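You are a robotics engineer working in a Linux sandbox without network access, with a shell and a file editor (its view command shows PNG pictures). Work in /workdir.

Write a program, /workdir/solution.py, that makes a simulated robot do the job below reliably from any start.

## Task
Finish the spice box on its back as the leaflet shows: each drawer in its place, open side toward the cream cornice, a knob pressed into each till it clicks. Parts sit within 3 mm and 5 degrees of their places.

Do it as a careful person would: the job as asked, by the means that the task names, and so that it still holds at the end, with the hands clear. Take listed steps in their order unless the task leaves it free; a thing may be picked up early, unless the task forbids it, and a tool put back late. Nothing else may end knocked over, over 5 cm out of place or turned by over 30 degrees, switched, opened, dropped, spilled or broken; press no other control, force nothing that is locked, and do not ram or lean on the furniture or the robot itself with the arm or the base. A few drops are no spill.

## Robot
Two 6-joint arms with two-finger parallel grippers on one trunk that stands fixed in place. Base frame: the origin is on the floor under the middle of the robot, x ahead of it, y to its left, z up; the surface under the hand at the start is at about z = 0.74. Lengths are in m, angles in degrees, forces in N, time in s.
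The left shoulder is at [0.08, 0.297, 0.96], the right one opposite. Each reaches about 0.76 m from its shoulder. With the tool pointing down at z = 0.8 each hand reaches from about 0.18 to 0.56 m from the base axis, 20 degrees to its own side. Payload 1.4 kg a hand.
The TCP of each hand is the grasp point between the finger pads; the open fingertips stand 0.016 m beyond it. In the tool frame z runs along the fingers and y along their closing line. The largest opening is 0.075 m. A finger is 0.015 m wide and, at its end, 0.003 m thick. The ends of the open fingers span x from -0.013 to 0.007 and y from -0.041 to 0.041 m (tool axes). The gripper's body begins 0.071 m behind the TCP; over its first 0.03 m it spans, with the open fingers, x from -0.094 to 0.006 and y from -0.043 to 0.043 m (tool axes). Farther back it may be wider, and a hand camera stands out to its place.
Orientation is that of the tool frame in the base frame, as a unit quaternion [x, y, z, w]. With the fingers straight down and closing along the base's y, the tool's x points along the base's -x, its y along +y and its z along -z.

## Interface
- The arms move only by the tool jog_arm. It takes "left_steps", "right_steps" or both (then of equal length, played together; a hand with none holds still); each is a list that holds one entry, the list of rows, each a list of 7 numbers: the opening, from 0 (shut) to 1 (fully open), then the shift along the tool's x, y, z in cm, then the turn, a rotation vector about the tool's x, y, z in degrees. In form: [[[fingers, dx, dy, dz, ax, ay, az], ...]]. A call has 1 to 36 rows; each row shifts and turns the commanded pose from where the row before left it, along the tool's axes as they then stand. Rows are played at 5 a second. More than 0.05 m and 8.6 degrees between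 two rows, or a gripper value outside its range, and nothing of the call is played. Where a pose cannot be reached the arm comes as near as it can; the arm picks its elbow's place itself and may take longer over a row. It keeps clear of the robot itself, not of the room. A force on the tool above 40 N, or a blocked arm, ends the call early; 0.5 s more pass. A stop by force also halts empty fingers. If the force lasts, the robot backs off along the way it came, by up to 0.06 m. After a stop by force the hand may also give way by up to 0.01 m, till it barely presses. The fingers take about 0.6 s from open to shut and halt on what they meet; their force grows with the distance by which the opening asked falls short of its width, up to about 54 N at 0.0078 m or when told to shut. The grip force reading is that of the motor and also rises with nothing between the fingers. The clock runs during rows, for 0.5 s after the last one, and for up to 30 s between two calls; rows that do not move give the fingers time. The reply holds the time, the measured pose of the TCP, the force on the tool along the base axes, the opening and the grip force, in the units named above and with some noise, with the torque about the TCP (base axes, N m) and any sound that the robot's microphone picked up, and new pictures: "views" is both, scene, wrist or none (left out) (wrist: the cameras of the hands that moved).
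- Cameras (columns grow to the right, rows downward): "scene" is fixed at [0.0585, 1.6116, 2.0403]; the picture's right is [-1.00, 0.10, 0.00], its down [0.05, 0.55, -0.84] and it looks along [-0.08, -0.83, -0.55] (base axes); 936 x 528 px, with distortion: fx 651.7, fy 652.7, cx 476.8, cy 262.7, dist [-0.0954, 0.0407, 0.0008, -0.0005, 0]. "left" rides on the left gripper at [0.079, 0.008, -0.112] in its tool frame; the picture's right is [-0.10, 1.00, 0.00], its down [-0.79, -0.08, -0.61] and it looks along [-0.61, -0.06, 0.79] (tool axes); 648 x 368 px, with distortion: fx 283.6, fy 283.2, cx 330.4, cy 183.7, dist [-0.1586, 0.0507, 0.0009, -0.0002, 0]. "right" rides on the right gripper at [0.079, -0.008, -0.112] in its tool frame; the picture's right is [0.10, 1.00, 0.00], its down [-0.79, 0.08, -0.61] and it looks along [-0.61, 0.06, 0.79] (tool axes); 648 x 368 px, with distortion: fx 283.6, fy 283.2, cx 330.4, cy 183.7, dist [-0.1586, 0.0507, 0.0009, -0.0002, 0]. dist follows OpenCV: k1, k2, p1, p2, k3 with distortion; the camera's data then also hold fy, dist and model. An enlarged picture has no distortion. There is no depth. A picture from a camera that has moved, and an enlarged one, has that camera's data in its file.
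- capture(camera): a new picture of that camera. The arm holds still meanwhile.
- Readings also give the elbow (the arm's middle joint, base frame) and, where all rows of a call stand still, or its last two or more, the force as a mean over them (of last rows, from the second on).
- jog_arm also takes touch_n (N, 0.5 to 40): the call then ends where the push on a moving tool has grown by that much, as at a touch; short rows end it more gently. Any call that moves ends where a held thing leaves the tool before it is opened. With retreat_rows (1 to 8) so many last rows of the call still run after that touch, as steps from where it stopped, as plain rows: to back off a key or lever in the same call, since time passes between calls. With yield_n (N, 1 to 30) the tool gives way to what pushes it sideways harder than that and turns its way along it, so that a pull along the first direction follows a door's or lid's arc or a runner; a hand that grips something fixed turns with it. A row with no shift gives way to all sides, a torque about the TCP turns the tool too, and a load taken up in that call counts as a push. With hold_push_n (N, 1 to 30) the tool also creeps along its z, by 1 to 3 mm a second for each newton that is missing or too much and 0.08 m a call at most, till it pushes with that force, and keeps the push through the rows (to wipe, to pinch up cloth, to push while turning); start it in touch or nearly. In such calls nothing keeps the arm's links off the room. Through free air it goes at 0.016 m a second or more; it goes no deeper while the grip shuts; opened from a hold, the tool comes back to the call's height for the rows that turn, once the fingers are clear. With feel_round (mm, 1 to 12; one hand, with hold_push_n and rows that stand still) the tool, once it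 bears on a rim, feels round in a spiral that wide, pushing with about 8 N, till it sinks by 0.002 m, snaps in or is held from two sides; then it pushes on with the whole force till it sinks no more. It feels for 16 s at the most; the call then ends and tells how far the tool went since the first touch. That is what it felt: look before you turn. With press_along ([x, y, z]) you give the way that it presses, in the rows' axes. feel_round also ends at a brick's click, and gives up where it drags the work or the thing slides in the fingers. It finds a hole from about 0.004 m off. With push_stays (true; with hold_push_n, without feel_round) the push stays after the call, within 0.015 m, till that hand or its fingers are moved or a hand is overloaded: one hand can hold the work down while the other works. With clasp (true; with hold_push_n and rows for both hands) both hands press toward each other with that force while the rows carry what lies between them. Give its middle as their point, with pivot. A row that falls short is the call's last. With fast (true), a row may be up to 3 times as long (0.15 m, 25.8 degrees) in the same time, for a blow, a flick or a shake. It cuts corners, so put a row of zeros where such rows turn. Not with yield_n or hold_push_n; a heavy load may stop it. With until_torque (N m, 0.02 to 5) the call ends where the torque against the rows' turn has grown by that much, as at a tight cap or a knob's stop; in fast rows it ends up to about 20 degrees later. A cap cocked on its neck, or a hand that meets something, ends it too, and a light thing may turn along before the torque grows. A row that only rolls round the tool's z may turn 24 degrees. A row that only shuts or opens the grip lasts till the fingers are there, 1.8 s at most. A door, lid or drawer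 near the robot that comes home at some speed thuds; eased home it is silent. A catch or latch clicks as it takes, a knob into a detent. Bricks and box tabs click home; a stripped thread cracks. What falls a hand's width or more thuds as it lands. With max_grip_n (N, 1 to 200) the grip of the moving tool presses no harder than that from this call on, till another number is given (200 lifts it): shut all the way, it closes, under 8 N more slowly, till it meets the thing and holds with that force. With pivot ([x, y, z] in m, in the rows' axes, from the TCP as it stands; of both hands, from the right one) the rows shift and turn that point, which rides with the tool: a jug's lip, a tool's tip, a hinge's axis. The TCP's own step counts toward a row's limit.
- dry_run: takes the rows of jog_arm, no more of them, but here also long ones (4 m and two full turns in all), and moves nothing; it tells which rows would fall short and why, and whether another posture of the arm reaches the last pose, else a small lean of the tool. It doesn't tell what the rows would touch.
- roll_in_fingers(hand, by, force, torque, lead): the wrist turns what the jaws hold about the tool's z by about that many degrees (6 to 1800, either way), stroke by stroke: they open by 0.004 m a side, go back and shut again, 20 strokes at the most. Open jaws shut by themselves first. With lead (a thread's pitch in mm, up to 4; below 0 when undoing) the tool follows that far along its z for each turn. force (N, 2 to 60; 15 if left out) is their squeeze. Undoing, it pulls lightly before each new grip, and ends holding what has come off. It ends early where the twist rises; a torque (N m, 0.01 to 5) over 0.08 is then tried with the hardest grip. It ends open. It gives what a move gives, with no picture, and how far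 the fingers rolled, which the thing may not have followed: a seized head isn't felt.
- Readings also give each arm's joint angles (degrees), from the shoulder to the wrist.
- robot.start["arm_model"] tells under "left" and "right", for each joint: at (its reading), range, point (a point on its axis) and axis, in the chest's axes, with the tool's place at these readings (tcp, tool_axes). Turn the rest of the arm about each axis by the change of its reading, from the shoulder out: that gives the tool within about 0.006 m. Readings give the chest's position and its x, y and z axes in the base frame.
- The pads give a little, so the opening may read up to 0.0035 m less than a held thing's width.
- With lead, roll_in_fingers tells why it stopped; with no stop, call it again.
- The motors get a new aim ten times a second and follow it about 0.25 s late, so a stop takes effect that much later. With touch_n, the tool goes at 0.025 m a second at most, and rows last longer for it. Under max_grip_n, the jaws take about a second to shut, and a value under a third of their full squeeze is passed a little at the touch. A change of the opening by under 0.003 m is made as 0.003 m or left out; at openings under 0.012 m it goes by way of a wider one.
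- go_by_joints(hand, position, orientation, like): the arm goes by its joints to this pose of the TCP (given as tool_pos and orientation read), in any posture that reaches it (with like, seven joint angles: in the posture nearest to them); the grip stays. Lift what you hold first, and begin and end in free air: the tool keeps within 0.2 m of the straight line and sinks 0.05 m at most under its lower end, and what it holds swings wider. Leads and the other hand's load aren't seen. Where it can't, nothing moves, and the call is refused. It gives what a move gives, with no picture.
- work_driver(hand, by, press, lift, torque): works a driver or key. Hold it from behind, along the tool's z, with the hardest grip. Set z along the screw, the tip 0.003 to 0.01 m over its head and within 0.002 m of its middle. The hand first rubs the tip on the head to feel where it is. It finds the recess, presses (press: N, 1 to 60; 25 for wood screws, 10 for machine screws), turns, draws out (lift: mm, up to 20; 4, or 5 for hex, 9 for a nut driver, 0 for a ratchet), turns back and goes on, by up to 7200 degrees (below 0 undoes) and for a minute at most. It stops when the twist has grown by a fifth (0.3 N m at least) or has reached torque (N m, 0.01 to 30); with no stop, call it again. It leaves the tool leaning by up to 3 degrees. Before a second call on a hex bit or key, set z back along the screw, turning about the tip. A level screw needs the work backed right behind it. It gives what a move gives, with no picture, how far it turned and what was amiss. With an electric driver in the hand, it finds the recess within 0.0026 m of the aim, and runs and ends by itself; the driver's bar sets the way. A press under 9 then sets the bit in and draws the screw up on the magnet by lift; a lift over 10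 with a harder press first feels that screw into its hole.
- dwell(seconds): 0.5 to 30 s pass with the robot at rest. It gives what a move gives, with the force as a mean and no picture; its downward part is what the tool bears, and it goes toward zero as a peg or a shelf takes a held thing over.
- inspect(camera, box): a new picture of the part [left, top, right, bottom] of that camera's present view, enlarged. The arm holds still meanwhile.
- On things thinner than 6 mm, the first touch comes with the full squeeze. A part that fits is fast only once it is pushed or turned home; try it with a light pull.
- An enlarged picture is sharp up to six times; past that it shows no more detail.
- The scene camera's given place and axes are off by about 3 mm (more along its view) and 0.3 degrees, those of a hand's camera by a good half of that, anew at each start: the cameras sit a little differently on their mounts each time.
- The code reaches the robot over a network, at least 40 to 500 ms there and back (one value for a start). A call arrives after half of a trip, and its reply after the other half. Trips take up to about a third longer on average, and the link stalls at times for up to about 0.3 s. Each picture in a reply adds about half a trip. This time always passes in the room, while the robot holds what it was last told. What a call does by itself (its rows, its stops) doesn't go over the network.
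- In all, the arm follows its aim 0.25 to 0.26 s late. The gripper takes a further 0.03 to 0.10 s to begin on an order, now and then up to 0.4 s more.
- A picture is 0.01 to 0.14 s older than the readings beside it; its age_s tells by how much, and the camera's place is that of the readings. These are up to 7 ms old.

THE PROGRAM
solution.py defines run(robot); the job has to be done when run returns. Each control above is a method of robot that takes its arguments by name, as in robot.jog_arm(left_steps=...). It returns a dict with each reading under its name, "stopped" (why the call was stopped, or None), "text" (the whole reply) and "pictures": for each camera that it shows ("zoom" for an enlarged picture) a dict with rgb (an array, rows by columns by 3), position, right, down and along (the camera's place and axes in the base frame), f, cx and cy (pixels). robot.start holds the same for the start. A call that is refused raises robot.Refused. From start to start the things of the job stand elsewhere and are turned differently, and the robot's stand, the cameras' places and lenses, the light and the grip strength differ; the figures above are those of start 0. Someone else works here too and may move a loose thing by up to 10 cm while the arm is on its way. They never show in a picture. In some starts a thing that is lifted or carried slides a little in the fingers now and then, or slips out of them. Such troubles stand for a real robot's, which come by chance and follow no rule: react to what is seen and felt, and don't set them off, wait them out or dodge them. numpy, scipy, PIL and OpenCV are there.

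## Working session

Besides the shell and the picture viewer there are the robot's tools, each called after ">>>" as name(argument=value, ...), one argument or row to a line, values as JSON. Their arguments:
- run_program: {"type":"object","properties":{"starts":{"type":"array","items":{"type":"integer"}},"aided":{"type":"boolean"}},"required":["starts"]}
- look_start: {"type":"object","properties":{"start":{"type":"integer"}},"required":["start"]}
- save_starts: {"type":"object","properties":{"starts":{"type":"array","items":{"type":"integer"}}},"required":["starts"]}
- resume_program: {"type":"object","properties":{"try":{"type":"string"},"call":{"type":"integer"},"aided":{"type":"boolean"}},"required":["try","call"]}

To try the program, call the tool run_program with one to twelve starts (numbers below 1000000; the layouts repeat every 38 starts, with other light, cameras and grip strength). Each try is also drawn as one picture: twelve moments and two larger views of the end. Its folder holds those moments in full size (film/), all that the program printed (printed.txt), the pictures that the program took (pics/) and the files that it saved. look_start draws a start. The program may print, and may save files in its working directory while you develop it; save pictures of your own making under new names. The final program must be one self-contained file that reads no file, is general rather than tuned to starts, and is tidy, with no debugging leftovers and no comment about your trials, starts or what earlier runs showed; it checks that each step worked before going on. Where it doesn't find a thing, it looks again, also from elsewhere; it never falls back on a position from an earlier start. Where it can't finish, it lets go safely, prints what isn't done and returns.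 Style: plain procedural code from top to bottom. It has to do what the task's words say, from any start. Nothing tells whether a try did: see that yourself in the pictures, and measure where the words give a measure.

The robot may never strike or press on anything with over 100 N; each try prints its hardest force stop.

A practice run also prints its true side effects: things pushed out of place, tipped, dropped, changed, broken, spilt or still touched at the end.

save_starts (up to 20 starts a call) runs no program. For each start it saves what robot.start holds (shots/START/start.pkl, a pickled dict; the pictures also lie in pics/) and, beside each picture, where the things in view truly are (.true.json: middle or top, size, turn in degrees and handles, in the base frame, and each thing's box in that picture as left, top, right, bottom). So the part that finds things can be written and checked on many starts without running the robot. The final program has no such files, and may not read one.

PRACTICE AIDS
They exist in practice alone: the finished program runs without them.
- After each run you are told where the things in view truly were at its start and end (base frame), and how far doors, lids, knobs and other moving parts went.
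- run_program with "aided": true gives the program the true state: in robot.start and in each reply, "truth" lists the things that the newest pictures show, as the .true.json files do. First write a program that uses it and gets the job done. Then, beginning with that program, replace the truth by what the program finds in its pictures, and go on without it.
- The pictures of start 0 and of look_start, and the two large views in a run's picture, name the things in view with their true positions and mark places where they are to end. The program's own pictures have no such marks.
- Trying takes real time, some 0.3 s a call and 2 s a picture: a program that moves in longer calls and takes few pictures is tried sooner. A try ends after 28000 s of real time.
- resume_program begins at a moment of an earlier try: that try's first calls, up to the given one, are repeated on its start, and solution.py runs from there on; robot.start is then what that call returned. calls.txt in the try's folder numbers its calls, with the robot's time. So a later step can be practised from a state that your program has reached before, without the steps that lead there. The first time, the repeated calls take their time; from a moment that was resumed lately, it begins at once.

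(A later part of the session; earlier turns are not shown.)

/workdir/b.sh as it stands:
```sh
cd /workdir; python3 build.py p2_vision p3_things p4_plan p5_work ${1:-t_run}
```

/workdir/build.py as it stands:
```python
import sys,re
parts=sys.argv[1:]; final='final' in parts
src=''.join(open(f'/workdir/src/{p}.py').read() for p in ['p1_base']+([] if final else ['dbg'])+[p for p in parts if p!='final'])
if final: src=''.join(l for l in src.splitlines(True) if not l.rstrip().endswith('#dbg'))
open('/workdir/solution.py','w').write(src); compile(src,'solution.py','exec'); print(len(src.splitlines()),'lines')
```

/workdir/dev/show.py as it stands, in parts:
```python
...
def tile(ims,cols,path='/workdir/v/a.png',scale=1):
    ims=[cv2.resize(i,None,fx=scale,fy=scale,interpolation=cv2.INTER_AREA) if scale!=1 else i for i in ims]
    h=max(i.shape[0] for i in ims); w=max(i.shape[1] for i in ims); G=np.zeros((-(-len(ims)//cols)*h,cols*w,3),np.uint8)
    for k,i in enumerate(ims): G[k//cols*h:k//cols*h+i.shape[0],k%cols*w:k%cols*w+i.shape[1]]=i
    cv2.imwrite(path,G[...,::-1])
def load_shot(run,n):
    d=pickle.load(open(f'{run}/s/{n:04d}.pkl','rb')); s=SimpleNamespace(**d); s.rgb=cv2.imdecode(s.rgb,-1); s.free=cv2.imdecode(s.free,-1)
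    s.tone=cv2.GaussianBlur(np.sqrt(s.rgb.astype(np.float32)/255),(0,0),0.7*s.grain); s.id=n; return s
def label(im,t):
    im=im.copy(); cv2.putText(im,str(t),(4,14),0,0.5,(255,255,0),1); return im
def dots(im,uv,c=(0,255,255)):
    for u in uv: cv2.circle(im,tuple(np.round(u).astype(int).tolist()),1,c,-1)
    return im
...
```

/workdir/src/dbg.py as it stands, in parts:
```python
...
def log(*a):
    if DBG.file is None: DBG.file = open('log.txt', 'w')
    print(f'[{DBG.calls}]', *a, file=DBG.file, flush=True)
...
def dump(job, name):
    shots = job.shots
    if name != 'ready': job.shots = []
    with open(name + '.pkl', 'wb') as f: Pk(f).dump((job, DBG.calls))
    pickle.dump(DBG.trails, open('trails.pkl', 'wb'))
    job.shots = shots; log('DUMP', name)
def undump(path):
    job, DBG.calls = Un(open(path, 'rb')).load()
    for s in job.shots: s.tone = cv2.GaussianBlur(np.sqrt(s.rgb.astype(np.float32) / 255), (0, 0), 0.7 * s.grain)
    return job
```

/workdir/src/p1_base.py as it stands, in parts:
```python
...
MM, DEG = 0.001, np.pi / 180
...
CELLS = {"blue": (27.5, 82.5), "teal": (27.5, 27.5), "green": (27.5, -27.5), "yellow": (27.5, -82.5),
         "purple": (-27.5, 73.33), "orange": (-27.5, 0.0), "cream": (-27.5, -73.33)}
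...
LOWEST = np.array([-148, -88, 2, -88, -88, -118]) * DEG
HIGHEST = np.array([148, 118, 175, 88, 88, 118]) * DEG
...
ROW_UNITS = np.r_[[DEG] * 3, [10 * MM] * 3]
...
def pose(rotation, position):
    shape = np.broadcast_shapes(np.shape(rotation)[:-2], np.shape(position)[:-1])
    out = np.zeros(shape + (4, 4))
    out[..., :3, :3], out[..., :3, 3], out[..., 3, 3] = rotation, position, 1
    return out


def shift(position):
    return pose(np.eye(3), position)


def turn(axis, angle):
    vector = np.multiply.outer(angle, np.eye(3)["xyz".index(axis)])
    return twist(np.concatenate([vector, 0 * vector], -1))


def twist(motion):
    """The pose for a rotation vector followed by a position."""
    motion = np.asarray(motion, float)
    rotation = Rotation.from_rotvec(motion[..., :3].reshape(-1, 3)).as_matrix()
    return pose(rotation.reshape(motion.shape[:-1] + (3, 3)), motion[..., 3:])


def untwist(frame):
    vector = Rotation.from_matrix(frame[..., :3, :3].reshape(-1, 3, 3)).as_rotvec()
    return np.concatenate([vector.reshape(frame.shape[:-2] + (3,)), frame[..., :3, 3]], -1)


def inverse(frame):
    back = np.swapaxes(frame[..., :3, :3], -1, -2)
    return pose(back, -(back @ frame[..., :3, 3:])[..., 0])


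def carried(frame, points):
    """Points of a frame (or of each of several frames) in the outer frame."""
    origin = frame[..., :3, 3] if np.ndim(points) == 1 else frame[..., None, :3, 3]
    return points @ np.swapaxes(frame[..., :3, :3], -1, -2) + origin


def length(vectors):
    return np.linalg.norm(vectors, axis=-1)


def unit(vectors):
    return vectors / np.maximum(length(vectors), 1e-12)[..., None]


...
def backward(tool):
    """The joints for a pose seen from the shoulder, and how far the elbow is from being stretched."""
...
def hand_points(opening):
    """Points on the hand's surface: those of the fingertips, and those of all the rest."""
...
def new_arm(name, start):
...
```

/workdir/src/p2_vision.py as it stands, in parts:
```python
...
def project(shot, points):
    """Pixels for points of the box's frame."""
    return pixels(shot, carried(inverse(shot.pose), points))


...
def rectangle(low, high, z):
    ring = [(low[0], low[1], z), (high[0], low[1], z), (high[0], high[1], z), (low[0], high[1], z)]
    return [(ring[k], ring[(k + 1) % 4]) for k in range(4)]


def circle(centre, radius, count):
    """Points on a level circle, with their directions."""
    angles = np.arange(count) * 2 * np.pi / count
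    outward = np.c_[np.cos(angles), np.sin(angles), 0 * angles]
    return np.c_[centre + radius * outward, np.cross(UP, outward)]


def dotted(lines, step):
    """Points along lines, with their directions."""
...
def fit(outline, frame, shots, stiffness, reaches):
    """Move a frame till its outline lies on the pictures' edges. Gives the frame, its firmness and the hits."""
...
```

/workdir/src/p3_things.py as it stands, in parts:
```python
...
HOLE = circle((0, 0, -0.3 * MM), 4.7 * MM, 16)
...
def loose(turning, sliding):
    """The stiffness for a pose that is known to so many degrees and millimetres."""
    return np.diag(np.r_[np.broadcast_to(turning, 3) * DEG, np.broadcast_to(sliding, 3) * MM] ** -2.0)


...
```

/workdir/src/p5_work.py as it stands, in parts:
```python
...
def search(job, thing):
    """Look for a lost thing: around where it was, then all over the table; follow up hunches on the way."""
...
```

```bash
cd /workdir/runs; grep -nE "anchor|held knob|hole|peg|settle" 023_start13/log.txt | awk -F'[][]' '$2>585 && $2<640' | cut -d: -f2- | cut -c1-130 | head -40; grep -E "MOVE knob.*teal" -A22 023_start10/log.txt | cut -c1-130 | head -30
```

```text
[589]   settle 4 [-0.84 -0.39  0.23 -0.09  0.31 -2.41]
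[590]   held knob zoom 3.7 hits 36 share 1.00 of 1 [ 0.29 -0.08 -0.    0.25  0.43  0.32]
[590]   hole 0.0 [-0. -0. -0.]
[592]   settle 2 [-0.66 -0.28  0.18 -0.09  0.4  -1.56]
[594]   peg (1.8, 0) [-1.83 -0.78 -1.28] [-2.3  1.   7.1]
[597]   held knob zoom 3.7 hits 46 share 1.00 of 1 [ 0.02 -0.   -0.   -0.3  -0.12 -0.39]
[597]   hole 0.0625 [ 0.   -0.07  0.  ]
[602]   settle 4 [-0.26 -0.05 -0.    0.47  0.44 -0.08]
[603]   held knob zoom 3.7 hits 36 share 1.00 of 1 [ 0.07 -0.08  0.    0.26  0.21  0.47]
[603]   hole 0.125 [ 0.03 -0.03 -0.  ]
[605]   settle 2 [-0.22 -0.12 -0.01  0.38 -0.   -0.07]
[607]   peg (-1.8, 0) [ 1.41  0.23 -1.31] [-4.2  2.1  7. ]
[611]   anchor left blur 3 hits 300 share 0.76 [-0.09 -0.1  -0.04 -0.41  0.88  0.44]
[612]   held knob zoom 3.7 hits 37 share 1.00 of 1 [-0.13  0.19 -0.   -0.01 -0.15 -0.1 ]
[612]   hole 0.25 [ 0.08  0.04 -0.  ]
[615]   settle 3 [-0.57 -0.16  0.32 -0.44  0.46 -0.58]
[616]   held knob zoom 3.7 hits 36 share 1.00 of 1 [ 0.04 -0.22 -0.    0.03  0.09  0.29]
[616]   hole 0.0 [ 0. -0.  0.]
[616]   settle 0 [-0.41 -0.3   0.32 -0.39  0.55 -0.87]
[618]   peg (0, 0) [-0.71 -0.28 -2.17] [-1.9  2.3  6.5]
[621]   held knob zoom 3.7 hits 46 share 1.00 of 1 [-0.23  0.2  -0.    0.16 -0.49 -0.45]
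[621]   hole 0.0625 [ 0.01 -0.02  0.  ]
[624]   settle 2 [-0.11  0.1  -0.21 -0.42 -0.34 -0.63]
[625]   held knob zoom 3.7 hits 36 share 1.00 of 1 [ 0.55 -0.28 -0.   -0.08  0.48 -0.1 ]
[625]   hole 0.0 [ 0.03  0.01 -0.  ]
[626]   settle 1 [ 0.37  0.25 -0.2  -0.63 -0.3  -0.63]
[628]   peg (3, 0.8) [-2.99 -1.45 -2.52] [-1.1  1.2  5.6]
[631]   held knob zoom 3.7 hits 45 share 1.00 of 1 [-0.62  0.27 -0.   -0.   -0.27  0.09]
[631]   hole 0.0 [-0.   -0.02  0.  ]
[635]   settle 3 [-0.07  0.15  0.16  0.29  0.58  0.23]
[636]   held knob zoom 3.7 hits 38 share 1.00 of 1 [ 0.38 -0.19 -0.   -0.23  0.16  0.18]
[636]   hole 0.0625 [-0.    0.04 -0.  ]
[638]   settle 2 [ 0.15  0.14  0.15  0.25 -0.24  0.3 ]
[479] MOVE knob right cost 1.01 to teal [-160.73 -283.45  -64.68] [27.5 27.5 14.5] tilt 30.0 45.0 True 1152.2
[482]   see knob zoom 3.0 hits 118 share 0.86 [-0.28 -1.9  -0.   -1.59 -0.19  0.63] [-160.04 -284.23  -66.06]
[486]   settle 3 [ 0.16 -0.17 -0.46  1.74 -0.8  -0.46]
[490]   settle 3 [ 0.16 -0.02 -0.15  0.33 -0.1  -0.96]
[491]   take True 19.2 [ 0.18 -0.13 -0.12  1.03 -0.15 -0.89]
[494]   anchor right blur 6 hits 229 share 0.75 [-0.17 -0.02 -0.13 -0.38 -0.71 -1.53]
[495]   held knob zoom 3.4 hits 86 share 0.99 of 1 [ 0.56  1.63  0.    1.41 -0.35 -0.19]
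[495]   hole 0.0 [0.02 0.04 0.02]
[498]   settle 2 [ 0.11 -0.26  0.    0.46  0.08 -1.42]
[499]   held knob zoom 3.4 hits 83 share 0.95 of 1 [-0.05  0.01  0.   -0.25  0.03  0.09]
[499]   hole 0.0625 [-0.04 -0.01 -0.02]
[499]   settle 0 [ 0.07 -0.28  0.    0.24  0.   -1.51]
[501]   peg (0, 0) [-0.6   0.21 -0.97] [-3.5 -1.4  7.9]
[504]   held knob zoom 3.4 hits 81 share 0.93 of 1 [-0.1  -0.2   0.   -0.17 -0.06 -0.15]
[504]   hole 0.0 [-0.01  0.   -0.  ]
[508]   settle 4 [ 0.1  -0.54  0.02  0.93  0.57 -0.77]
[509]   held knob zoom 3.4 hits 83 share 0.95 of 1 [ 0.08  0.16  0.    0.16 -0.18 -0.05]
[509]   hole 0.0 [0. 0. 0.]
[511]   settle 2 [ 0.07 -0.32  0.02  0.57  0.03 -0.61]
[513]   peg (1.8, 0) [ 0.91  0.73 -1.13] [-6.6 -2.9  6.3]
[516]   held knob zoom 3.4 hits 83 share 0.97 of 1 [ 0.16 -0.13 -0.    0.48 -0.06  0.26]
[516]   hole 0.0625 [ 0.   -0.02 -0.  ]
[521]   settle 4 [ 0.07 -0.21 -0.03  0.09 -1.11 -2.49]
```

```bash
cd /workdir/dev; cat > th.py <<'EOF'
from show import *
def over(run,n,name):
    job=undump(f'{run}/ready.pkl') if run not in J else J[run]; J[run]=job
    s=load_shot(run,n); s.arm=[a for a in job.arms if a.name==s.hand][0]
    c=shift(np.r_[CELLS[name],0]*MM); im=s.rgb.copy()
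    dots(im,project(s,carried(c,HOLE[:,:3])))
    half=np.array([23,23 if CELLS[name][0]>0 else 32])*MM
    dots(im,project(s,carried(c,dotted(rectangle(-half,half,0),4*MM)[:,:3])),(255,0,255))
    return label(im,f'{n} eye z {s.pose[2,3]/MM:.0f}')
J={}
if __name__=='__main__':
    a=sys.argv[1:]
    tile([over('../runs/'+a[k],int(a[k+1]),a[k+2]) for k in range(0,len(a),3)],3)
EOF
python3 th.py 023_start13 612 purple 023_start13 616 purple 023_start13 625 purple 023_start10 495 teal 023_start10 499 teal 023_start10 509 teal
```

```text
(no output)
```

View /workdir/v/a.png

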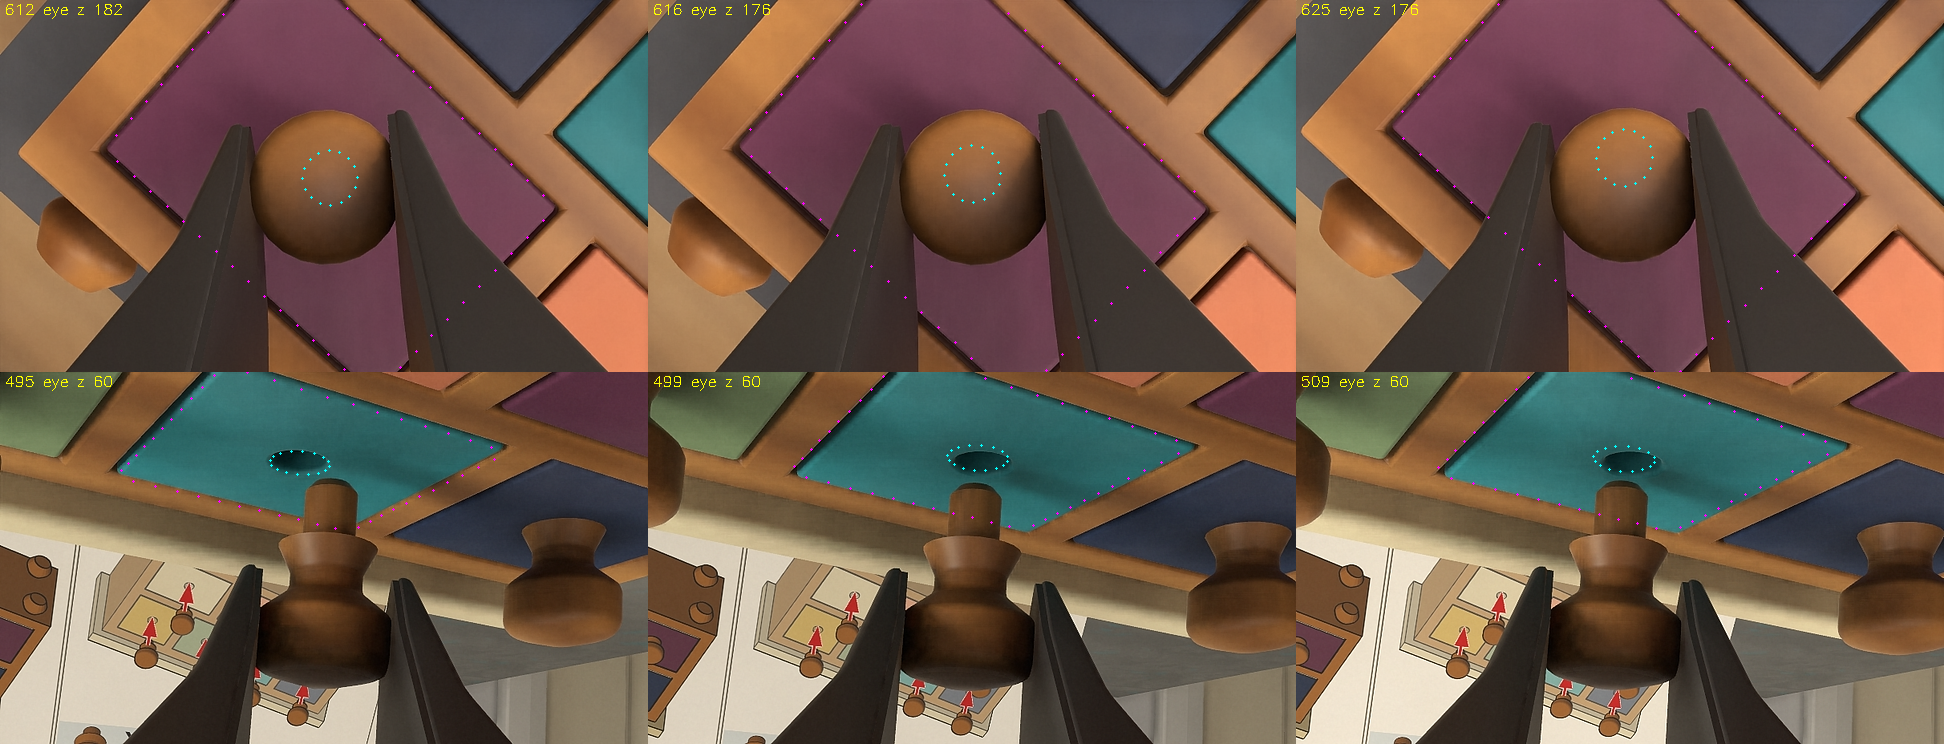

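```bash
cd /workdir; grep -l feel_round runs/*/solution.py; cat src/t_feel.py | head -30; for r in $(grep -l feel_round runs/*/solution.py); do grep -iE "feel|felt" $(dirname $r)/log.txt $(dirname $r)/printed.txt | cut -c1-330 | head -4; done
```

```text
runs/014_start1/solution.py


def run(robot):
    robot = Counted(robot)
    job = undump('/workdir/runs/009_start1/ready.pkl')
    DBG.calls = 78; DBG.verbose = True
    job.robot = robot
    arm = job.arms[1]
    read(arm, robot.start)
    regain_aim(job, arm)
    arm.grip = 0
    drawer = job.drawers[0]; drawer.pose = None; map_room(job)
    mouth = shift(70 * MM * UP) @ cell_pose(drawer)
    held = inverse(tool_now(arm)) @ shift(np.array([24.3, 84.7, 84.8]) * MM)
    for off in ((0, 0), (1, 0), (-1, 0), (0, 1), (0, -1), (2, 0), (-2, 0), (0, 2), (0, -2), (0, 0)):
        drift = box_seen(job, arm, carried(held, drawer.shape.solids[0]))
        held = see_held(job, arm, drawer, held)
        foot = carried(held, -70 * MM * UP)
        poise(job, arm, shift(np.r_[off, 0] * MM) @ drift @ mouth @ inverse(held), foot, 6 * MM, 0.5 * MM, 1.0 * DEG)
        def where(tag): 
            f = inverse(drift @ mouth) @ tool_now(arm) @ held
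            log(tag, untwist(f)[:3] / DEG, carried(f, -70 * MM * UP) / MM + (0, 0, 70), arm.force, DBG.t)
        where(f'poised {off}')
        dip(job, arm, foot, -11 * MM)
        where('dipped')
        glide(job, arm, shift(14 * MM * UP) @ drift @ mouth @ inverse(held))
runs/014_start1/log.txt:[97] felt [ 3.5  -1.36  0.5 ] [ -0.85   4.65 -53.63] [3.7 2.4 7.9]
runs/014_start1/log.txt:[112] felt [ 3.79 -3.23  1.24] [ 9.63  7.15 -2.22] [-7.5 -2.4  6.3]
runs/014_start1/log.txt:[129] felt [ 7.07 -2.94 -1.11] [-1.44  6.72 -3.83] [ 2.3  1.2 10.8]
runs/014_start1/log.txt:[146] felt [ 0.88 -1.13  0.51] [ -1.16   1.63 -45.61] [ 0.5 -1.2  2.3]
```

```bash
cd /workdir/dev; cat > th2.py <<'EOF'
from show import *
import re
def vec(t): return np.array(t.split(),float)
for run in ['023_start2','023_start10','023_start13']:
    R='../runs/'+run; job=undump(R+'/ready.pkl'); name=None
    for l in open(R+'/log.txt'):
        n=int(l[1:l.index(']')]) if l.startswith('[') else 0
        m=re.search(r'MOVE knob \w+ cost \S+ to (\w+)',l)
        if m: name=m[1]; print(run,name,l[l.index('tilt'):].strip()[:15])
        if '  hole' in l:
            s=load_shot(R,n); s.arm=[a for a in job.arms if a.name==s.hand][0]
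            half=np.array([23,23 if CELLS[name][0]>0 else 32])*MM; c=shift(np.r_[CELLS[name],0]*MM); out=''
            for r in (4.0,4.2,4.4):
                H=circle((0,0,0),r*MM,24); m=fit(lambda e:H,c,[s],loose(0.1,(2,2,0.3)),(7,4,2,2)); out+=f' r{r} {m.share:.2f} {(m.pose-c)[:2,3]/MM}'
            P=dotted(rectangle(-half,half,0),2*MM); m=fit(lambda e:P,c,[s],loose(0.2,(2,2,0.5)),(7,4,2,2)); out+=f' plate {m.share:.2f} {(m.pose-c)[:3,3]/MM}'
            last=f'   {n} z{s.pose[2,3]/MM:.0f} v{unit((c-s.pose)[:2,3])}'+out
        if '  peg' in l: print(last,l[l.index('peg')+3:l.rindex('[')])
EOF
python3 th2.py | tr -s ' ' | cut -c1-200
```

```text
023_start2 yellow tilt 26.0 49.0 
 384 z172 v[0.42 0.91] r4.0 0.29 [-0.61 -0.86] r4.2 0.33 [-0.38 -0.81] r4.4 0.33 [-0.04 -0.81] plate 0.95 [ 0.02 0.24 -0.19] (0, 0) [-2.04 0.22 -8.98] 
023_start2 green tilt 12.0 64.0 
023_start2 green tilt 12.0 63.0 
 428 z45 v[0.88 0.47] r4.0 0.54 [-1.23 -0.01] r4.2 0.62 [-1.19 0.19] r4.4 0.67 [-1.05 0.41] plate 0.99 [-3.14 -0.94 0.36] (0, 0) [-0.23 -0.45 -7.58] 
023_start2 blue tilt 32.0 46.0 
 470 z177 v[ 0.19 -0.98] r4.0 0.38 [-0.38 -0.13] r4.2 0.50 [-0.17 0.34] r4.4 0.33 [-0.24 0.55] plate 0.85 [0.68 0.25 0.2 ] (0, 0) [-1.95 0.36 -9.43] 
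023_start2 teal tilt 30.0 43.0 
 503 z62 v[0.77 0.64] r4.0 0.62 [-1.03 0.45] r4.2 0.42 [-0.42 0.45] r4.4 0.62 [-1.05 0.89] plate 0.92 [-2.26 -0.83 0.6 ] (0, 0) [-0.14 -0.12 -0.89] 
 512 z67 v[0.77 0.64] r4.0 0.67 [-0.68 -0.04] r4.2 0.88 [-0.87 0.16] r4.4 0.88 [-0.78 0.29] plate 0.94 [-2.39 -1.56 0.8 ] (1.8, 0) [ 0.46 0.5 -9.41] 
023_start2 None tilt 15.0 16.0 
023_start2 orange tilt 30.0 46.0 
 567 z57 v[0.76 0.64] r4.0 0.75 [0.82 0.41] r4.2 0.79 [1.04 0.3 ] r4.4 0.75 [1.15 0.33] plate 0.93 [ 0.15 -0.43 0.57] (0, 0) [-0.82 -0.91 -7.73] 
023_start2 cream tilt 6.0 70.0 T
 605 z50 v[0.89 0.46] r4.0 1.00 [ 0.25 -0.34] r4.2 1.00 [ 0.03 -0.45] r4.4 1.00 [-0.15 -0.49] plate 1.00 [0.23 0.38 0.09] (0, 0) [-0.87 1.63 -1.47] 
 605 z50 v[0.89 0.46] r4.0 1.00 [ 0.25 -0.34] r4.2 1.00 [ 0.03 -0.45] r4.4 1.00 [-0.15 -0.49] plate 1.00 [0.23 0.38 0.09] (1.8, 0) [-0.3 0.17 -8.75] 
023_start2 purple tilt 13.0 75.0 
 690 z44 v[ 0.43 -0.9 ] r4.0 0.00 [0. 0.] r4.2 0.00 [0. 0.] r4.4 0.00 [0. 0.] plate 0.00 [0. 0. 0.] (0, 0) [ 0.23 -1.13 0.79] 
 690 z44 v[ 0.43 -0.9 ] r4.0 0.00 [0. 0.] r4.2 0.00 [0. 0.] r4.4 0.00 [0. 0.] plate 0.00 [0. 0. 0.] (1.8, 0) [ 1.29 -3.11 0.73] 
 690 z44 v[ 0.43 -0.9 ] r4.0 0.00 [0. 0.] r4.2 0.00 [0. 0.] r4.4 0.00 [0. 0.] plate 0.00 [0. 0. 0.] (-1.8, 0) [0.02 0.42 2.13] 
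 741 z33 v[ 0.42 -0.91] r4.0 0.58 [ 0.48 -0.99] r4.2 0.62 [ 0.17 -1.32] r4.4 0.79 [ 0.2 -1.53] plate 0.92 [-1.98 -0. 0.83] (0, 0) [-2.08 1.44 -9.59] 
023_start10 None tilt 48.0 44.0 
023_start10 None tilt 33.0 32.0 
023_start10 green tilt 30.0 45.0 
 375 z55 v[0.77 0.64] r4.0 0.54 [-0.99 -0.26] r4.2 0.50 [-1.12 -0.05] r4.4 0.62 [-1.06 0.15] plate 0.95 [-1.62 0.41 -0.18] (0, 0) [-0.64 -0.22 -8.98] 
023_start10 yellow tilt 12.0 65.0 
 412 z47 v[0.88 0.47] r4.0 0.67 [0.64 0.4 ] r4.2 0.62 [0.78 0.46] r4.4 0.62 [0.92 0.68] plate 0.99 [-0.46 -0.25 0.45] (0, 0) [-0.94 0.46 -4.06] 
 412 z47 v[0.88 0.47] r4.0 0.67 [0.64 0.4 ] r4.2 0.62 [0.78 0.46] r4.4 0.62 [0.92 0.68] plate 0.99 [-0.46 -0.25 0.45] (1.8, 0) [ -0.76 0.51 -10.14] 
023_start10 blue tilt 18.0 58.0 
 456 z50 v[ 0.76 -0.65] r4.0 0.67 [-0.43 1.4 ] r4.2 0.79 [-0.48 1.14] r4.4 0.71 [-0.25 1.02] plate 0.98 [-2.44 1.01 0.68] (0, 0) [-1.53 0.65 -9.36] 
023_start10 teal tilt 30.0 45.0 
 499 z60 v[0.88 0.47] r4.0 0.50 [0.06 0.91] r4.2 0.83 [0.21 0.91] r4.4 0.79 [0.29 1.06] plate 0.95 [-2.21 -0.63 1.04] (0, 0) [-0.6 0.21 -0.97] 
 509 z60 v[0.88 0.47] r4.0 0.58 [-0.42 1.27] r4.2 0.92 [-0.34 1.32] r4.4 0.75 [-0.11 1.38] plate 0.94 [-3.05 -0.58 1.13] (1.8, 0) [ 0.91 0.73 -1.13] 
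 522 z60 v[0.88 0.47] r4.0 0.83 [-1.3 1.57] r4.2 0.96 [-1.33 1.77] r4.4 0.71 [-1.17 1.85] plate 0.95 [-3.49 0.21 0.82] (-1.8, 0) [-1.75 -0.72 -1.23] 
 536 z59 v[0.88 0.47] r4.0 0.33 [-0.29 1.53] r4.2 0.62 [-0.93 2.37] r4.4 0.38 [-0.22 1.17] plate 0.96 [-3.49 0.48 1.07] (0, 0) [-0.91 -0.31 -2.17] 
 547 z61 v[0.89 0.46] r4.0 0.71 [-1.23 2.15] r4.2 0.83 [-1.27 2.36] r4.4 0.79 [-1.13 2.47] plate 0.95 [-3.78 0.63 1.03] (3, 0.8) [ 0.58 1.47 -3.19] 
 555 z60 v[0.89 0.46] r4.0 0.71 [-0.18 2.55] r4.2 0.88 [-0.34 2.8 ] r4.4 0.96 [-0.2 2.89] plate 0.94 [-3.39 0.79 1.28] (-3, -0.8) [-2.94 -2.33 -2.36] 
 565 z60 v[0.89 0.46] r4.0 0.75 [-1.06 2.13] r4.2 0.92 [-1.18 2.33] r4.4 0.92 [-1.06 2.46] plate 0.94 [-3.58 0.73 0.91] (0, 1.5) [ -1.67 0.48 -10.27] 
023_start10 cream tilt 30.0 46.0 
 604 z51 v[ 0.62 -0.78] r4.0 0.58 [-0.25 1.32] r4.2 0.54 [-0.36 1.05] r4.4 0.50 [-0.42 0.49] plate 0.92 [ 0.08 0.32 -0.26] (0, 0) [-1.29 1.04 -9.06] 
023_start10 purple tilt 12.0 62.0 
 638 z47 v[ 0.78 -0.63] r4.0 0.58 [-0.66 1.38] r4.2 0.67 [-0.65 1.12] r4.4 0.62 [-0.49 0.97] plate 0.99 [-2.15 0.83 0.51] (0, 0) [-0.19 0.38 -6.78] 
023_start10 orange tilt 48.0 26.0 
023_start10 orange tilt 42.0 22.0 
023_start10 orange tilt 48.0 24.0 
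 685 z173 v[-0.8 0.59] r4.0 0.21 [0.71 0.35] r4.2 0.25 [1.13 0.65] r4.4 0.29 [1.13 0.42] plate 0.74 [-0.49 1.17 -0.41] (0, 0) [ -0.66 -1.45 -11.01] 
023_start13 blue tilt 42.0 33.0 
 379 z176 v[-0.65 0.76] r4.0 0.25 [ 0.02 -0.95] r4.2 0.46 [-1.07 -0.94] r4.4 0.29 [-0.89 -0.76] plate 0.75 [-0.56 -0.2 0.26] (0, 0) [-2.4 0.02 -9.41] 
023_start13 None tilt 36.0 37.0 
023_start13 green tilt 30.0 44.0 
 436 z60 v[0.89 0.46] r4.0 0.75 [-1.97 -0.17] r4.2 0.96 [-1.96 -0.05] r4.4 0.54 [-1.69 0.04] plate 0.94 [-3.37 -1. 0.43] (0, 0) [-0.64 0.08 -8.85] 
023_start13 teal tilt 42.0 35.0 
023_start13 yellow tilt 18.0 51.0 
 478 z40 v[0.89 0.46] r4.0 0.83 [-1.38 -0.17] r4.2 0.54 [-1.16 -0.23] r4.4 0.54 [-0.92 -0.06] plate 0.95 [-2.67 -1.65 0.39] (0, 0) [-0.4 -0.11 -7.58] 
023_start13 teal tilt 27.0 52.0 
023_start13 None tilt 8.0 8.0 Fa
023_start13 teal tilt 18.0 57.0 
 542 z27 v[0.89 0.45] r4.0 0.50 [-2.21 -0.8 ] r4.2 0.58 [-2.3 -0.58] r4.4 0.88 [-2.55 -0.24] plate 1.00 [-2.47 -0.13 -0.48] (0, 0) [-0.08 -0.3 -6.67] 
023_start13 purple tilt 48.0 27.0 
 580 z174 v[-0.65 -0.76] r4.0 0.29 [ 1.01 -0.7 ] r4.2 0.33 [ 1.01 -0.46] r4.4 0.33 [ 1.24 -0.35] plate 0.74 [-0.24 0.11 0.52] (0, 0) [-0.15 0.27 -1.53] 
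 590 z177 v[-0.97 -0.25] r4.0 0.17 [-0.69 -1.03] r4.2 0.21 [-0.53 -0.72] r4.4 0.17 [-0.37 -0.5 ] plate 0.95 [0.26 0.67 0.71] (1.8, 0) [-1.83 -0.78 -1.28] 
 603 z175 v[-0.92 -0.4 ] r4.0 0.25 [ 0.9 -1.48] r4.2 0.25 [ 0.86 -1.19] r4.4 0.25 [ 0.83 -0.9 ] plate 0.91 [0.9 0.81 0.65] (-1.8, 0) [ 1.41 0.23 -1.31] 
 616 z176 v[-0.96 -0.28] r4.0 0.17 [ 0.2 -1.12] r4.2 0.21 [ 0.92 -2.42] r4.4 0.21 [ 0.58 -1.89] plate 0.93 [-0.05 0.48 0.53] (0, 0) [-0.71 -0.28 -2.17] 
 625 z176 v[-0.91 -0.42] r4.0 0.12 [-0.42 -0.98] r4.2 0.12 [-0.29 -0.66] r4.4 0.12 [-0.09 -0.39] plate 0.88 [0.24 0.42 0.67] (3, 0.8) [-2.99 -1.45 -2.52] 
 636 z175 v[-0.87 -0.49] r4.0 0.33 [ 1.42 -0.83] r4.2 0.21 [ 1.41 -0.61] r4.4 0.21 [ 0.79 -0.77] plate 0.93 [0.75 0.76 0.62] (-3, -0.8) [ 1.52 2.79 -1.67] 
 649 z175 v[-0.88 -0.47] r4.0 0.25 [ 0.56 -2.03] r4.2 0.29 [ 0.51 -1.79] r4.4 0.21 [ 0.56 -1.53] plate 0.93 [0.55 0.25 0.71] (0, 1.5) [ 0.35 -1.5 -2.02] 
 660 z173 v[-0.92 -0.39] r4.0 0.21 [ 0.26 -0.18] r4.2 0.21 [0.37 0.03] r4.4 0.17 [0.53 0.37] plate 0.91 [1.03 1.08 0.84] (0, -1.5) [-1.16 2.72 -1.92] 
023_start13 purple tilt 48.0 25.0 
 700 z174 v[0.9 0.44] r4.0 0.21 [-0.61 0.35] r4.2 0.17 [-0.33 0.37] r4.4 0.25 [-0.26 0.1 ] plate 0.96 [0.53 1.02 0.49] (0, 0) [-0.62 0.33 -8.87] 
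023_start13 cream tilt 12.0 64.0 
 733 z47 v[0.88 0.47] r4.0 0.79 [-1.12 0.5 ] r4.2 0.67 [-1.15 0.67] r4.4 0.62 [-0.93 0.94] plate 0.96 [-1.76 0.52 0.2 ] (0, 0) [-0.2 -0.16 -6.3 ] 
023_start13 None tilt 47.0 47.0 
023_start13 orange tilt 30.0 44.0 
023_start13 orange tilt 48.0 28.0 
 824 z174 v[-0.99 0.16] r4.0 0.12 [-0.94 -1.66] r4.2 0.21 [-1.14 -0.99] r4.4 0.21 [-0.8 -0.78] plate 0.83 [-0.31 -0.99 -0.22] (0, 0) [ -1.09 1.65 -10.18] 
```

```bash
cd /workdir/runs; grep -E "NUDGE" 023_start19/log.txt | cut -c1-100 | head -8;  grep -E "MOVE|RESULT" 023_start19/log.txt | awk -F'[][]' '$2>590' | cut -c1-120 | head -12; echo; grep -vE "settle|DUMP|spot|anchor" 023_start13/log.txt | grep -B3 -A4 -E "LOST (blue|yellow)" | cut -c1-150; grep -A12 "left the tool" 023_start13/log.txt | grep -v anchor | cut -c1-150
```

```text
[191] NUDGE yellow left [-162.72  391.01  -56.41] [-162.72  341.01  -56.41] [-0.32 -0.56 -0.76]
[205] NUDGE yellow left [-183.25  352.25  -55.79] [-164.11  306.05  -55.79] [-0.47 -0.25 -0.85]
[1843] NUDGE knob left [56.1  -7.93 20.33] [ 20.75 -43.28  20.33] [-0.05 -0.34 -0.94]
[1887] NUDGE knob left [48.06 -1.56 21.46] [ 28.92 -47.75  21.46] [ 0.01 -0.77 -0.64]
[3249] NUDGE knob right [39.26 74.81 22.53] [ 39.26 124.81  22.53] [ 0.41  0.57 -0.71]
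[3385] NUDGE knob left [51.96 79.01 23.6 ] [ 16.6  114.37  23.6 ] [ 0.38  0.29 -0.88]
[690] MOVE knob left cost 1.01 to yellow [-71.5  277.42 -66.59] [ 27.5 -82.5  14.5] tilt 30.0 47.0 True 1701.5
[792] MOVE knob left cost 1.00 to yellow [-156.39  306.13  -66.18] [ 27.5 -82.5  14.5] tilt 30.0 45.0 True 1900.5
[905] MOVE knob left cost 1.06 to green [-127.47  305.03  -67.39] [ 27.5 -27.5  14.5] tilt 24.0 53.0 True 2147.1
[1029] MOVE knob left cost 1.00 to yellow [-157.38  306.09  -65.52] [ 27.5 -82.5  14.5] tilt 30.0 45.0 True 2439.3
[1147] MOVE knob left cost 1.00 to yellow [-159.03  306.08  -65.69] [ 27.5 -82.5  14.5] tilt 30.0 44.0 True 2728.5
[1258] RESULT knob False 2997.3
[1258] MOVE knob right cost 2.88 to None [-179.87    0.66  -65.36] [ -66.67 -332.31  -65.4 ] tilt 7.0 7.0 False 2997.3
[1273] MOVE knob right cost 2.97 to None [-179.82    0.67  -64.86] [-122.22 -304.62  -65.4 ] tilt 8.0 9.0 False 3033.8
[1285] MOVE knob right cost 2.89 to None [-179.89    0.59  -64.8 ] [-122.22 -304.62  -65.4 ] tilt 6.0 7.0 False 3075.7
[1297] MOVE knob right cost 2.96 to None [-179.73    0.78  -64.61] [ -94.44 -249.23  -65.4 ] tilt 6.0 10.0 False 3132.1
[1309] MOVE knob right cost 2.17 to yellow [-122.9  -347.08  -63.62] [ 27.5 -82.5  14.5] tilt 13.0 70.0 True 3188.1
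[1312] MOVE knob right cost 2.03 to None [-122.69 -349.6   -65.83] [  44.44 -276.92  -65.4 ] tilt 12.0 12.0 True 3211.7

[87]   see blue zoom 1.9 hits 79 share 0.68 [  0.41 -16.69   0.14  -1.4    0.5   -3.82] [ -42.53 -248.47   -9.83]
[87] MOVE blue right cost 1.17 to blue [ -42.53 -248.47   -9.83] [27.5 82.5 16. ] tilt 51.0 36.0 True 207.7
[89]   see blue zoom 1.3 hits 46 share 0.45 [-1.94  2.   -2.68 -4.69 -0.27  1.22] [ -47.37 -248.79   -9.93]
[89]   LOST blue
[95]   found blue 0.55 [ -35.48 -245.74  -44.58] tint [-0.36 -0.62]
[97]   see blue zoom 2.4 hits 43 share 0.28 [-4.54 -3.54 -1.4  -1.25 -0.82  0.13] [ -43.47 -248.62  -10.45]
[97]   LOST blue
[103]   found blue 0.59 [ -42.63 -248.32  -39.52] tint [-0.32 -0.59]
[105]   see blue zoom 2.4 hits 89 share 0.57 [ 0.77 -1.82 -1.07  4.69  4.88 -3.68] [ -37.86 -243.37   -8.22]
[105]   sides blue [ 0.   -0.6  -1.65 -0.8 ]
[107]   see blue zoom 2.6 hits 101 share 0.73 [ -1.23   1.44   0.41   3.17 -12.07   1.04] [ -34.95 -255.51   -7.23]
--
[205]   see yellow zoom 1.3 hits 106 share 0.91 [-0.47 -0.25 -0.24 -0.4   0.97 -1.64] [-124.59  249.82   -7.4 ]
[205] MOVE yellow right cost 1.16 to yellow [-124.59  249.82   -7.4 ] [ 27.5 -82.5  16. ] tilt 36.0 36.0 True 516.5
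[208]   see yellow zoom 1.3 hits 40 share 0.29 [ 0.28  4.9   9.24 -7.85 -7.44  8.64] [-124.4   238.98    1.21]
[208]   LOST yellow
[215]   found yellow 0.76 [-77.86 307.59 -40.45] tint [0.05 0.76]
[217]   see yellow zoom 2.4 hits 119 share 0.86 [ 0.32 -0.11  0.93 -1.3  -1.64  0.01] [-77.62 305.49  -5.44]
[217]   sides yellow [ 0.8  -1.36 -1.    0.  ]
[219]   see yellow zoom 2.9 hits 135 share 0.87 [-0.08 -0.1  -0.05 -1.08 -1.11 -0.16] [-77.5  303.94  -5.61]
[788]    ! left stopped in row 13 (left hand): the held thing left the tool; the commanded pose is now the measured one heard: thud | stopped in row 1
[793]   LOST knob
[802]    spot [108. 202. -66.] 0.146 0.70 290 [108.23 202.25 -65.22] [-0.97  0.04  0.24]
[802]    spot [28.5 81.5 10. ] 0.100 0.57 193 [27.15 83.13 16.69] [0.07 0.87 0.49]
[802]    spot [32.5 20.5 10. ] 0.100 0.93 149 [28.17 27.03 14.42] [-0.01 -0.02  1.  ]
[802]    spot [ 28.5 -30.5  10. ] 0.100 1.00 73 [ 29.14 -30.58  11.68] [ 0.29 -0.85 -0.44]
[802]    spot [ 34.5 -48.5  10. ] 0.100 0.74 65 [ 28.79 -29.65  13.07] [-0.22  0.95  0.24]
[802]    spot [-28.5   69.33  10.  ] 0.100 0.52 176 [-27.9   72.52  14.2 ] [-0.81  0.49  0.32]
```

```bash
cd /workdir; cat > src/t_probe.py <<'EOF'


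def run(robot):
    t0 = time.time(); rng = np.random.default_rng(int(abs(robot.start["left_tool_pos"][0]) * 1e4) + os.getpid())
    arm = new_arm("left", robot.start)
    robot.go_by_joints(hand="left", position=[0.33, 0.2, 0.95], orientation=[0, 1, 0, 0])
    here = shift((0.33, 0.2, 0.95)) @ turn("y", np.pi)
    def valid(T):
        j, bend = backward(shift(-arm.shoulder) @ T); p = T[:3, 3]
        return min((j - LOWEST).min(), (HIGHEST - j).min()) > 3 * DEG and 0.16 < p[0] < 0.31 and -0.15 < p[1] < 0.5 and 0.752 < p[2] < 0.9 and T[2, 2] < -0.5 and abs(j[0]) < 88 * DEG
    out = []
    while time.time() - t0 < 170:
        while True:
            T = shift(rng.uniform((0.16, -0.15, 0.752), (0.31, 0.5, 0.88))) @ turn("z", rng.uniform(0, 6.3)) @ turn("y", np.pi - rng.uniform(0, 0.9)) @ turn("z", rng.uniform(0, 6.3))
            if valid(T): break
        poses = [shift((0.1, 0, 0.1)) @ T, T]
        while len(poses) < 30:
            N = shift(rng.normal(size=3) * (0.015, 0.02, 0.012)) @ poses[-1] @ twist(np.r_[rng.normal(size=3) * (7, 7, 11) * DEG, 0, 0, 0])
            if valid(N): poses.append(N)
        rows = [[0.5, *np.roll(untwist(inverse(a) @ b) / ROW_UNITS, 3).tolist()] for a, b in zip([here] + poses, poses)]
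        try: text = robot.dry_run(left_steps=[rows])["text"]
        except robot.Refused as e: text = "REFUSED " + str(e)
        out.append((np.array(poses), text))
    pickle.dump(out, open("probe.pkl", "wb")); print(len(out))
EOF
python3 build.py t_probe
```

```text
532 lines
```

>>> run_program(
  starts=[19,5],
)

```text
start 19: the program ran to its end; ended at 12 s after 90 calls; force stops 0; side effects: none; picture: runs/024_start19/film.png
truly, at the start (base frame, m): blue spice drawer middle [0.372, -0.393, 0.784], turned 151.0 degrees; teal spice drawer middle [0.433, 0.27, 0.784], turned 166.0 degrees; green spice drawer middle [0.384, -0.216, 0.784], turned 92.0 degrees; yellow spice drawer middle [0.203, 0.329, 0.784], turned 81.0 degrees; purple spice drawer middle [0.215, -0.24, 0.784], turned -53.0 degrees; orange spice drawer middle [0.305, 0.154, 0.784], turned -117.0 degrees; cream spice drawer middle [0.329, 0.357, 0.784], turned -65.0 degrees; wooden peg knob middle [0.486, 0.32, 0.758], turned 69.0 degrees; wooden peg knob middle [0.451, 0.131, 0.758], turned 127.0 degrees; wooden peg knob middle [0.25, -0.032, 0.758], turned 109.0 degrees; wooden peg knob middle [0.259, -0.355, 0.758], turned -77.0 degrees; wooden peg knob middle [0.209, -0.306, 0.758], turned -166.0 degrees; wooden peg knob middle [0.181, -0.035, 0.758], turned -158.0 degrees; spice box middle [0.378, -0.028, 0.791], turned -90.0 degrees; spice box work board middle [0.335, -0.028, 0.75], turned -90.0 degrees; spice box leaflet middle [0.69, -0.005, 0.873], turned -103.0 degrees
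truly, at the end (base frame, m): blue spice drawer middle [0.372, -0.393, 0.784], turned 151.0 degrees; teal spice drawer middle [0.433, 0.27, 0.784], turned 166.0 degrees; green spice drawer middle [0.384, -0.216, 0.784], turned 92.0 degrees; yellow spice drawer middle [0.203, 0.329, 0.784], turned 81.0 degrees; purple spice drawer middle [0.215, -0.24, 0.784], turned -53.0 degrees; orange spice drawer middle [0.305, 0.154, 0.784], turned -117.0 degrees; cream spice drawer middle [0.329, 0.357, 0.784], turned -65.0 degrees; wooden peg knob middle [0.486, 0.32, 0.758], turned 69.0 degrees; wooden peg knob middle [0.451, 0.131, 0.758], turned 127.0 degrees; wooden peg knob middle [0.25, -0.032, 0.758], turned 109.0 degrees; wooden peg knob middle [0.259, -0.355, 0.758], turned -77.0 degrees; wooden peg knob middle [0.209, -0.306, 0.758], turned -166.0 degrees; wooden peg knob middle [0.181, -0.035, 0.758], turned -158.0 degrees; spice box middle [0.378, -0.028, 0.791], turned -90.0 degrees; spice box work board middle [0.335, -0.028, 0.75], turned -90.0 degrees; spice box leaflet middle [0.69, -0.005, 0.873], turned -103.0 degrees
89

start 5: the program ran to its end; ended at 9 s after 112 calls; force stops 0; side effects: none; picture: runs/024_start5/film.png
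truly, at the start (base frame, m): blue spice drawer middle [0.267, -0.396, 0.784], turned -14.0 degrees; teal spice drawer middle [0.543, 0.012, 0.784], turned -46.0 degrees; green spice drawer middle [0.489, -0.468, 0.784], turned 120.0 degrees; yellow spice drawer middle [0.468, 0.269, 0.763], turned 15.0 degrees; purple spice drawer middle [0.405, -0.389, 0.784], turned 24.0 degrees; orange spice drawer middle [0.512, 0.124, 0.784], turned 90.0 degrees; cream spice drawer middle [0.337, 0.105, 0.784], turned 105.0 degrees; wooden peg knob middle [0.384, -0.018, 0.758], turned -90.0 degrees; wooden peg knob middle [0.234, 0.16, 0.758], turned -94.0 degrees; wooden peg knob middle [0.224, -0.104, 0.758], turned -81.0 degrees; wooden peg knob middle [0.386, -0.448, 0.758], turned 0.0 degrees; wooden peg knob middle [0.387, -0.328, 0.758], turned 65.0 degrees; wooden peg knob middle [0.368, -0.505, 0.758], turned 170.0 degrees; wooden peg knob middle [0.238, -0.479, 0.758], turned 68.0 degrees; spice box middle [0.428, -0.178, 0.791], turned -90.0 degrees; spice box work board middle [0.385, -0.178, 0.75], turned -90.0 degrees
truly, at the end (base frame, m): blue spice drawer middle [0.267, -0.396, 0.784], turned -14.0 degrees; teal spice drawer middle [0.543, 0.012, 0.784], turned -46.0 degrees; green spice drawer middle [0.489, -0.468, 0.784], turned 120.0 degrees; yellow spice drawer middle [0.468, 0.269, 0.763], turned 15.0 degrees; purple spice drawer middle [0.405, -0.389, 0.784], turned 24.0 degrees; orange spice drawer middle [0.512, 0.124, 0.784], turned 90.0 degrees; cream spice drawer middle [0.337, 0.105, 0.784], turned 105.0 degrees; wooden peg knob middle [0.384, -0.018, 0.758], turned -90.0 degrees; wooden peg knob middle [0.234, 0.16, 0.758], turned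 -94.0 degrees; wooden peg knob middle [0.224, -0.104, 0.758], turned -81.0 degrees; wooden peg knob middle [0.386, -0.448, 0.758], turned 0.0 degrees; wooden peg knob middle [0.387, -0.328, 0.758], turned 65.0 degrees; wooden peg knob middle [0.368, -0.505, 0.758], turned 170.0 degrees; wooden peg knob middle [0.238, -0.479, 0.758], turned 68.0 degrees; spice box middle [0.428, -0.178, 0.791], turned -90.0 degrees; spice box work board middle [0.385, -0.178, 0.75], turned -90.0 degrees
111
```

```bash
cd /workdir; bash b.sh p6_run; cd dev; python3 - <<'EOF'
import pickle,re,collections
D=pickle.load(open('../runs/024_start19/probe.pkl','rb'))+pickle.load(open('../runs/024_start5/probe.pkl','rb'))
for p,t in D[:5]: print(t[:600]); print()
print(collections.Counter(re.sub(r'[0-9.]+','N',t)[:40] for p,t in D).most_common(6))
EOF
```

```text
1986 lines
left hand would fall short: row 2, 3, 4, 5, 13, 14, 15, 16, 17, 18, 19, 20, 21, 22, 23, 24, 25, 26, 27, 28, 29, 30 (row 2: the arm would meet the robot's body; short by 0.043 m and 0.0 degrees; no clear posture reaches the last pose from here; it does with the tool turned by [26.0, -12.0, -10.0] degrees about the base axes)

left hand would fall short: row 7, 8, 9, 10, 11, 12, 13, 14, 15, 16, 18, 19, 20, 21, 22, 23, 24, 25, 26, 27, 28, 29, 30 (row 7: the arm would meet the robot's body; short by 0.015 m and 3.0 degrees; no clear posture reaches the last pose from here; it does with the tool turned by [7.0, 27.0, -11.0] degrees about the base axes)

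left hand would fall short: row 4, 5, 6, 7, 8, 9, 10, 11, 12, 13, 14, 15, 16, 17, 18, 19, 21, 22, 27, 28, 29, 30 (row 4: the arm would meet the robot's body; short by 0.009 m and 11.0 degrees; no clear posture reaches the last pose from here)

left hand would fall short: row 13, 25, 26, 27, 28, 29, 30 (row 13: the arm would meet the robot's body; short by 0.023 m and 6.0 degrees; no clear posture reaches the last pose from here; it does with the tool turned by [7.0, 28.0, -6.0] degrees about the base axes)

left hand would fall short: row 2, 3, 4, 5, 6, 7, 8, 9, 10, 11, 12, 13, 14, 15, 16 (row 2: the arm would meet the robot's body; short by 0.038 m and 0.0 degrees; another posture of the arm reaches the last pose)

[('left hand would fall short: row N, N, N,', 167), ('every row is in reach', 13), ('left hand would fall short: row N (row N', 7), ('left hand would fall short: row N, N (ro', 7), ('left hand would fall short: row N, N, N ', 6)]
```

```bash
cd /workdir/dev; cat > tbody.py <<'EOF'
from show import *
import re
D=pickle.load(open('../runs/024_start19/probe.pkl','rb'))+pickle.load(open('../runs/024_start5/probe.pkl','rb'))
P=[];Y=[];F=[]
for p,t in D:
    bad=np.zeros(len(p),bool); m=re.search(r'short: row ([0-9, ]+)',t)
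    if m: bad[[int(k)-1 for k in m[1].replace(',',' ').split()]]=True
    first=bad&~np.r_[False,bad[:-1]]
    P.append(p[1:]);Y.append(bad[1:]);F.append(first[1:])
P=np.concatenate(P);Y=np.concatenate(Y);F=np.concatenate(F)
J=backward(shift((-0.06,-0.3,-0.96))@P)[0]
if __name__=='__main__':
    print(len(P),Y.mean(),F.sum())
    tips,rest=hand_points(0.0375); H=np.vstack([tips,rest]); W=carried(P,H)
    def dist(W,x,z,y):
        d=np.stack([W[...,0]-x,W[...,2]-z,abs(W[...,1])-y],-1); return (length(np.maximum(d,0))+np.minimum(d.max(-1),0))
    best=[]
    for x in np.arange(0.12,0.2,0.01):
      for z in np.arange(0.84,0.93,0.01):
        for y in (0.36,0.4,0.44,0.48):
            d=dist(W,x,z,y).min(1)
            for m in (0,0.01,0.02,0.03): best.append((((d<m)!=Y).mean(),x,z,y,m))
    for b in sorted(best)[:6]: print(np.round(b,3))
    _,x,z,y,m=min(best); dd=dist(W,x,z,y); d=dd.min(1)
    for lo in np.arange(-0.03,0.08,0.005): s=(d-m>=lo)&(d-m<lo+0.005); print(f'{lo:.3f}',s.sum(),f'{Y[s].mean():.2f}',F[s].sum())
    odd=F&(d-m>0.012)
    for k in np.nonzero(odd)[0][:25]: print(P[k,:3,3]*1000,J[k]/DEG,f'{(d[k]-m)*1000:.0f}',H[dd[k].argmin()]*1000)
EOF
python3 tbody.py
```

```text
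5800 0.5470689655172414 283
[0.15 0.17 0.86 0.44 0.01]
[0.15 0.18 0.87 0.44 0.  ]
[0.15 0.19 0.86 0.44 0.  ]
[0.15 0.16 0.85 0.44 0.02]
[0.15 0.18 0.85 0.44 0.01]
[0.15 0.16 0.84 0.44 0.03]
-0.030 260 0.99 26
-0.025 267 0.97 39
-0.020 316 0.91 36
-0.015 340 0.81 45
-0.010 351 0.71 33
-0.005 318 0.62 23
0.000 300 0.46 7
0.005 270 0.34 4
0.010 225 0.28 2
0.015 236 0.23 2
0.020 193 0.18 1
0.025 183 0.13 1
0.030 165 0.12 2
0.035 166 0.08 0
0.040 162 0.07 0
0.045 143 0.08 0
0.050 136 0.07 1
0.055 97 0.15 2
0.060 87 0.10 0
0.065 87 0.08 0
0.070 83 0.10 1
0.075 70 0.09 0
[274.55  -1.39 815.92] [-54.28  25.8  111.34  26.94   2.32 -11.15] 15 [ 90. -19. -96.]
[279.55 162.56 872.38] [-53.81  31.94 105.24  73.62  21.56  58.69] 22 [-94.   -40.75 -52.  ]
[308.04   3.5  791.8 ] [-47.28  40.6   93.07  45.1    4.69 -47.82] 34 [ 104.  -19. -112.]
[292.78 135.13 830.38] [-55.11  42.24  99.22  63.9   32.43  11.7 ] 54 [ 13.   -42.75 -75.  ]
[256.7  153.07 872.19] [-61.64  31.02 110.2   66.44  36.6    6.86] 32 [-31.6 -43.  -66. ]
[257.42  20.13 866.05] [-42.9   44.35  78.16  75.04 -29.17  15.66] 55 [  3.   -18.75  16.  ]
[250.48  57.62 814.96] [-55.87  29.34 107.64  45.19   8.78  -4.88] 25 [ 11.8  -41.55 -56.4 ]
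[ 224.12 -110.61  833.07] [-56.55  27.28 117.94   0.57 -19.2  -56.69] 19 [ 90.  19. -96.]
[261.42 -48.11 808.78] [-47.91  49.75  78.7   69.58 -43.51 106.53] 57 [-14.   -22.75   8.  ]
[275.71 -84.59 794.03] [-48.94  47.62  85.73  39.03 -42.56  43.92] 72 [  3.   -18.75  16.  ]
[199.51 312.95 898.17] [-59.18 -51.03 163.33  67.23  32.66  83.01] 15 [-14.   -22.75   8.  ]
```

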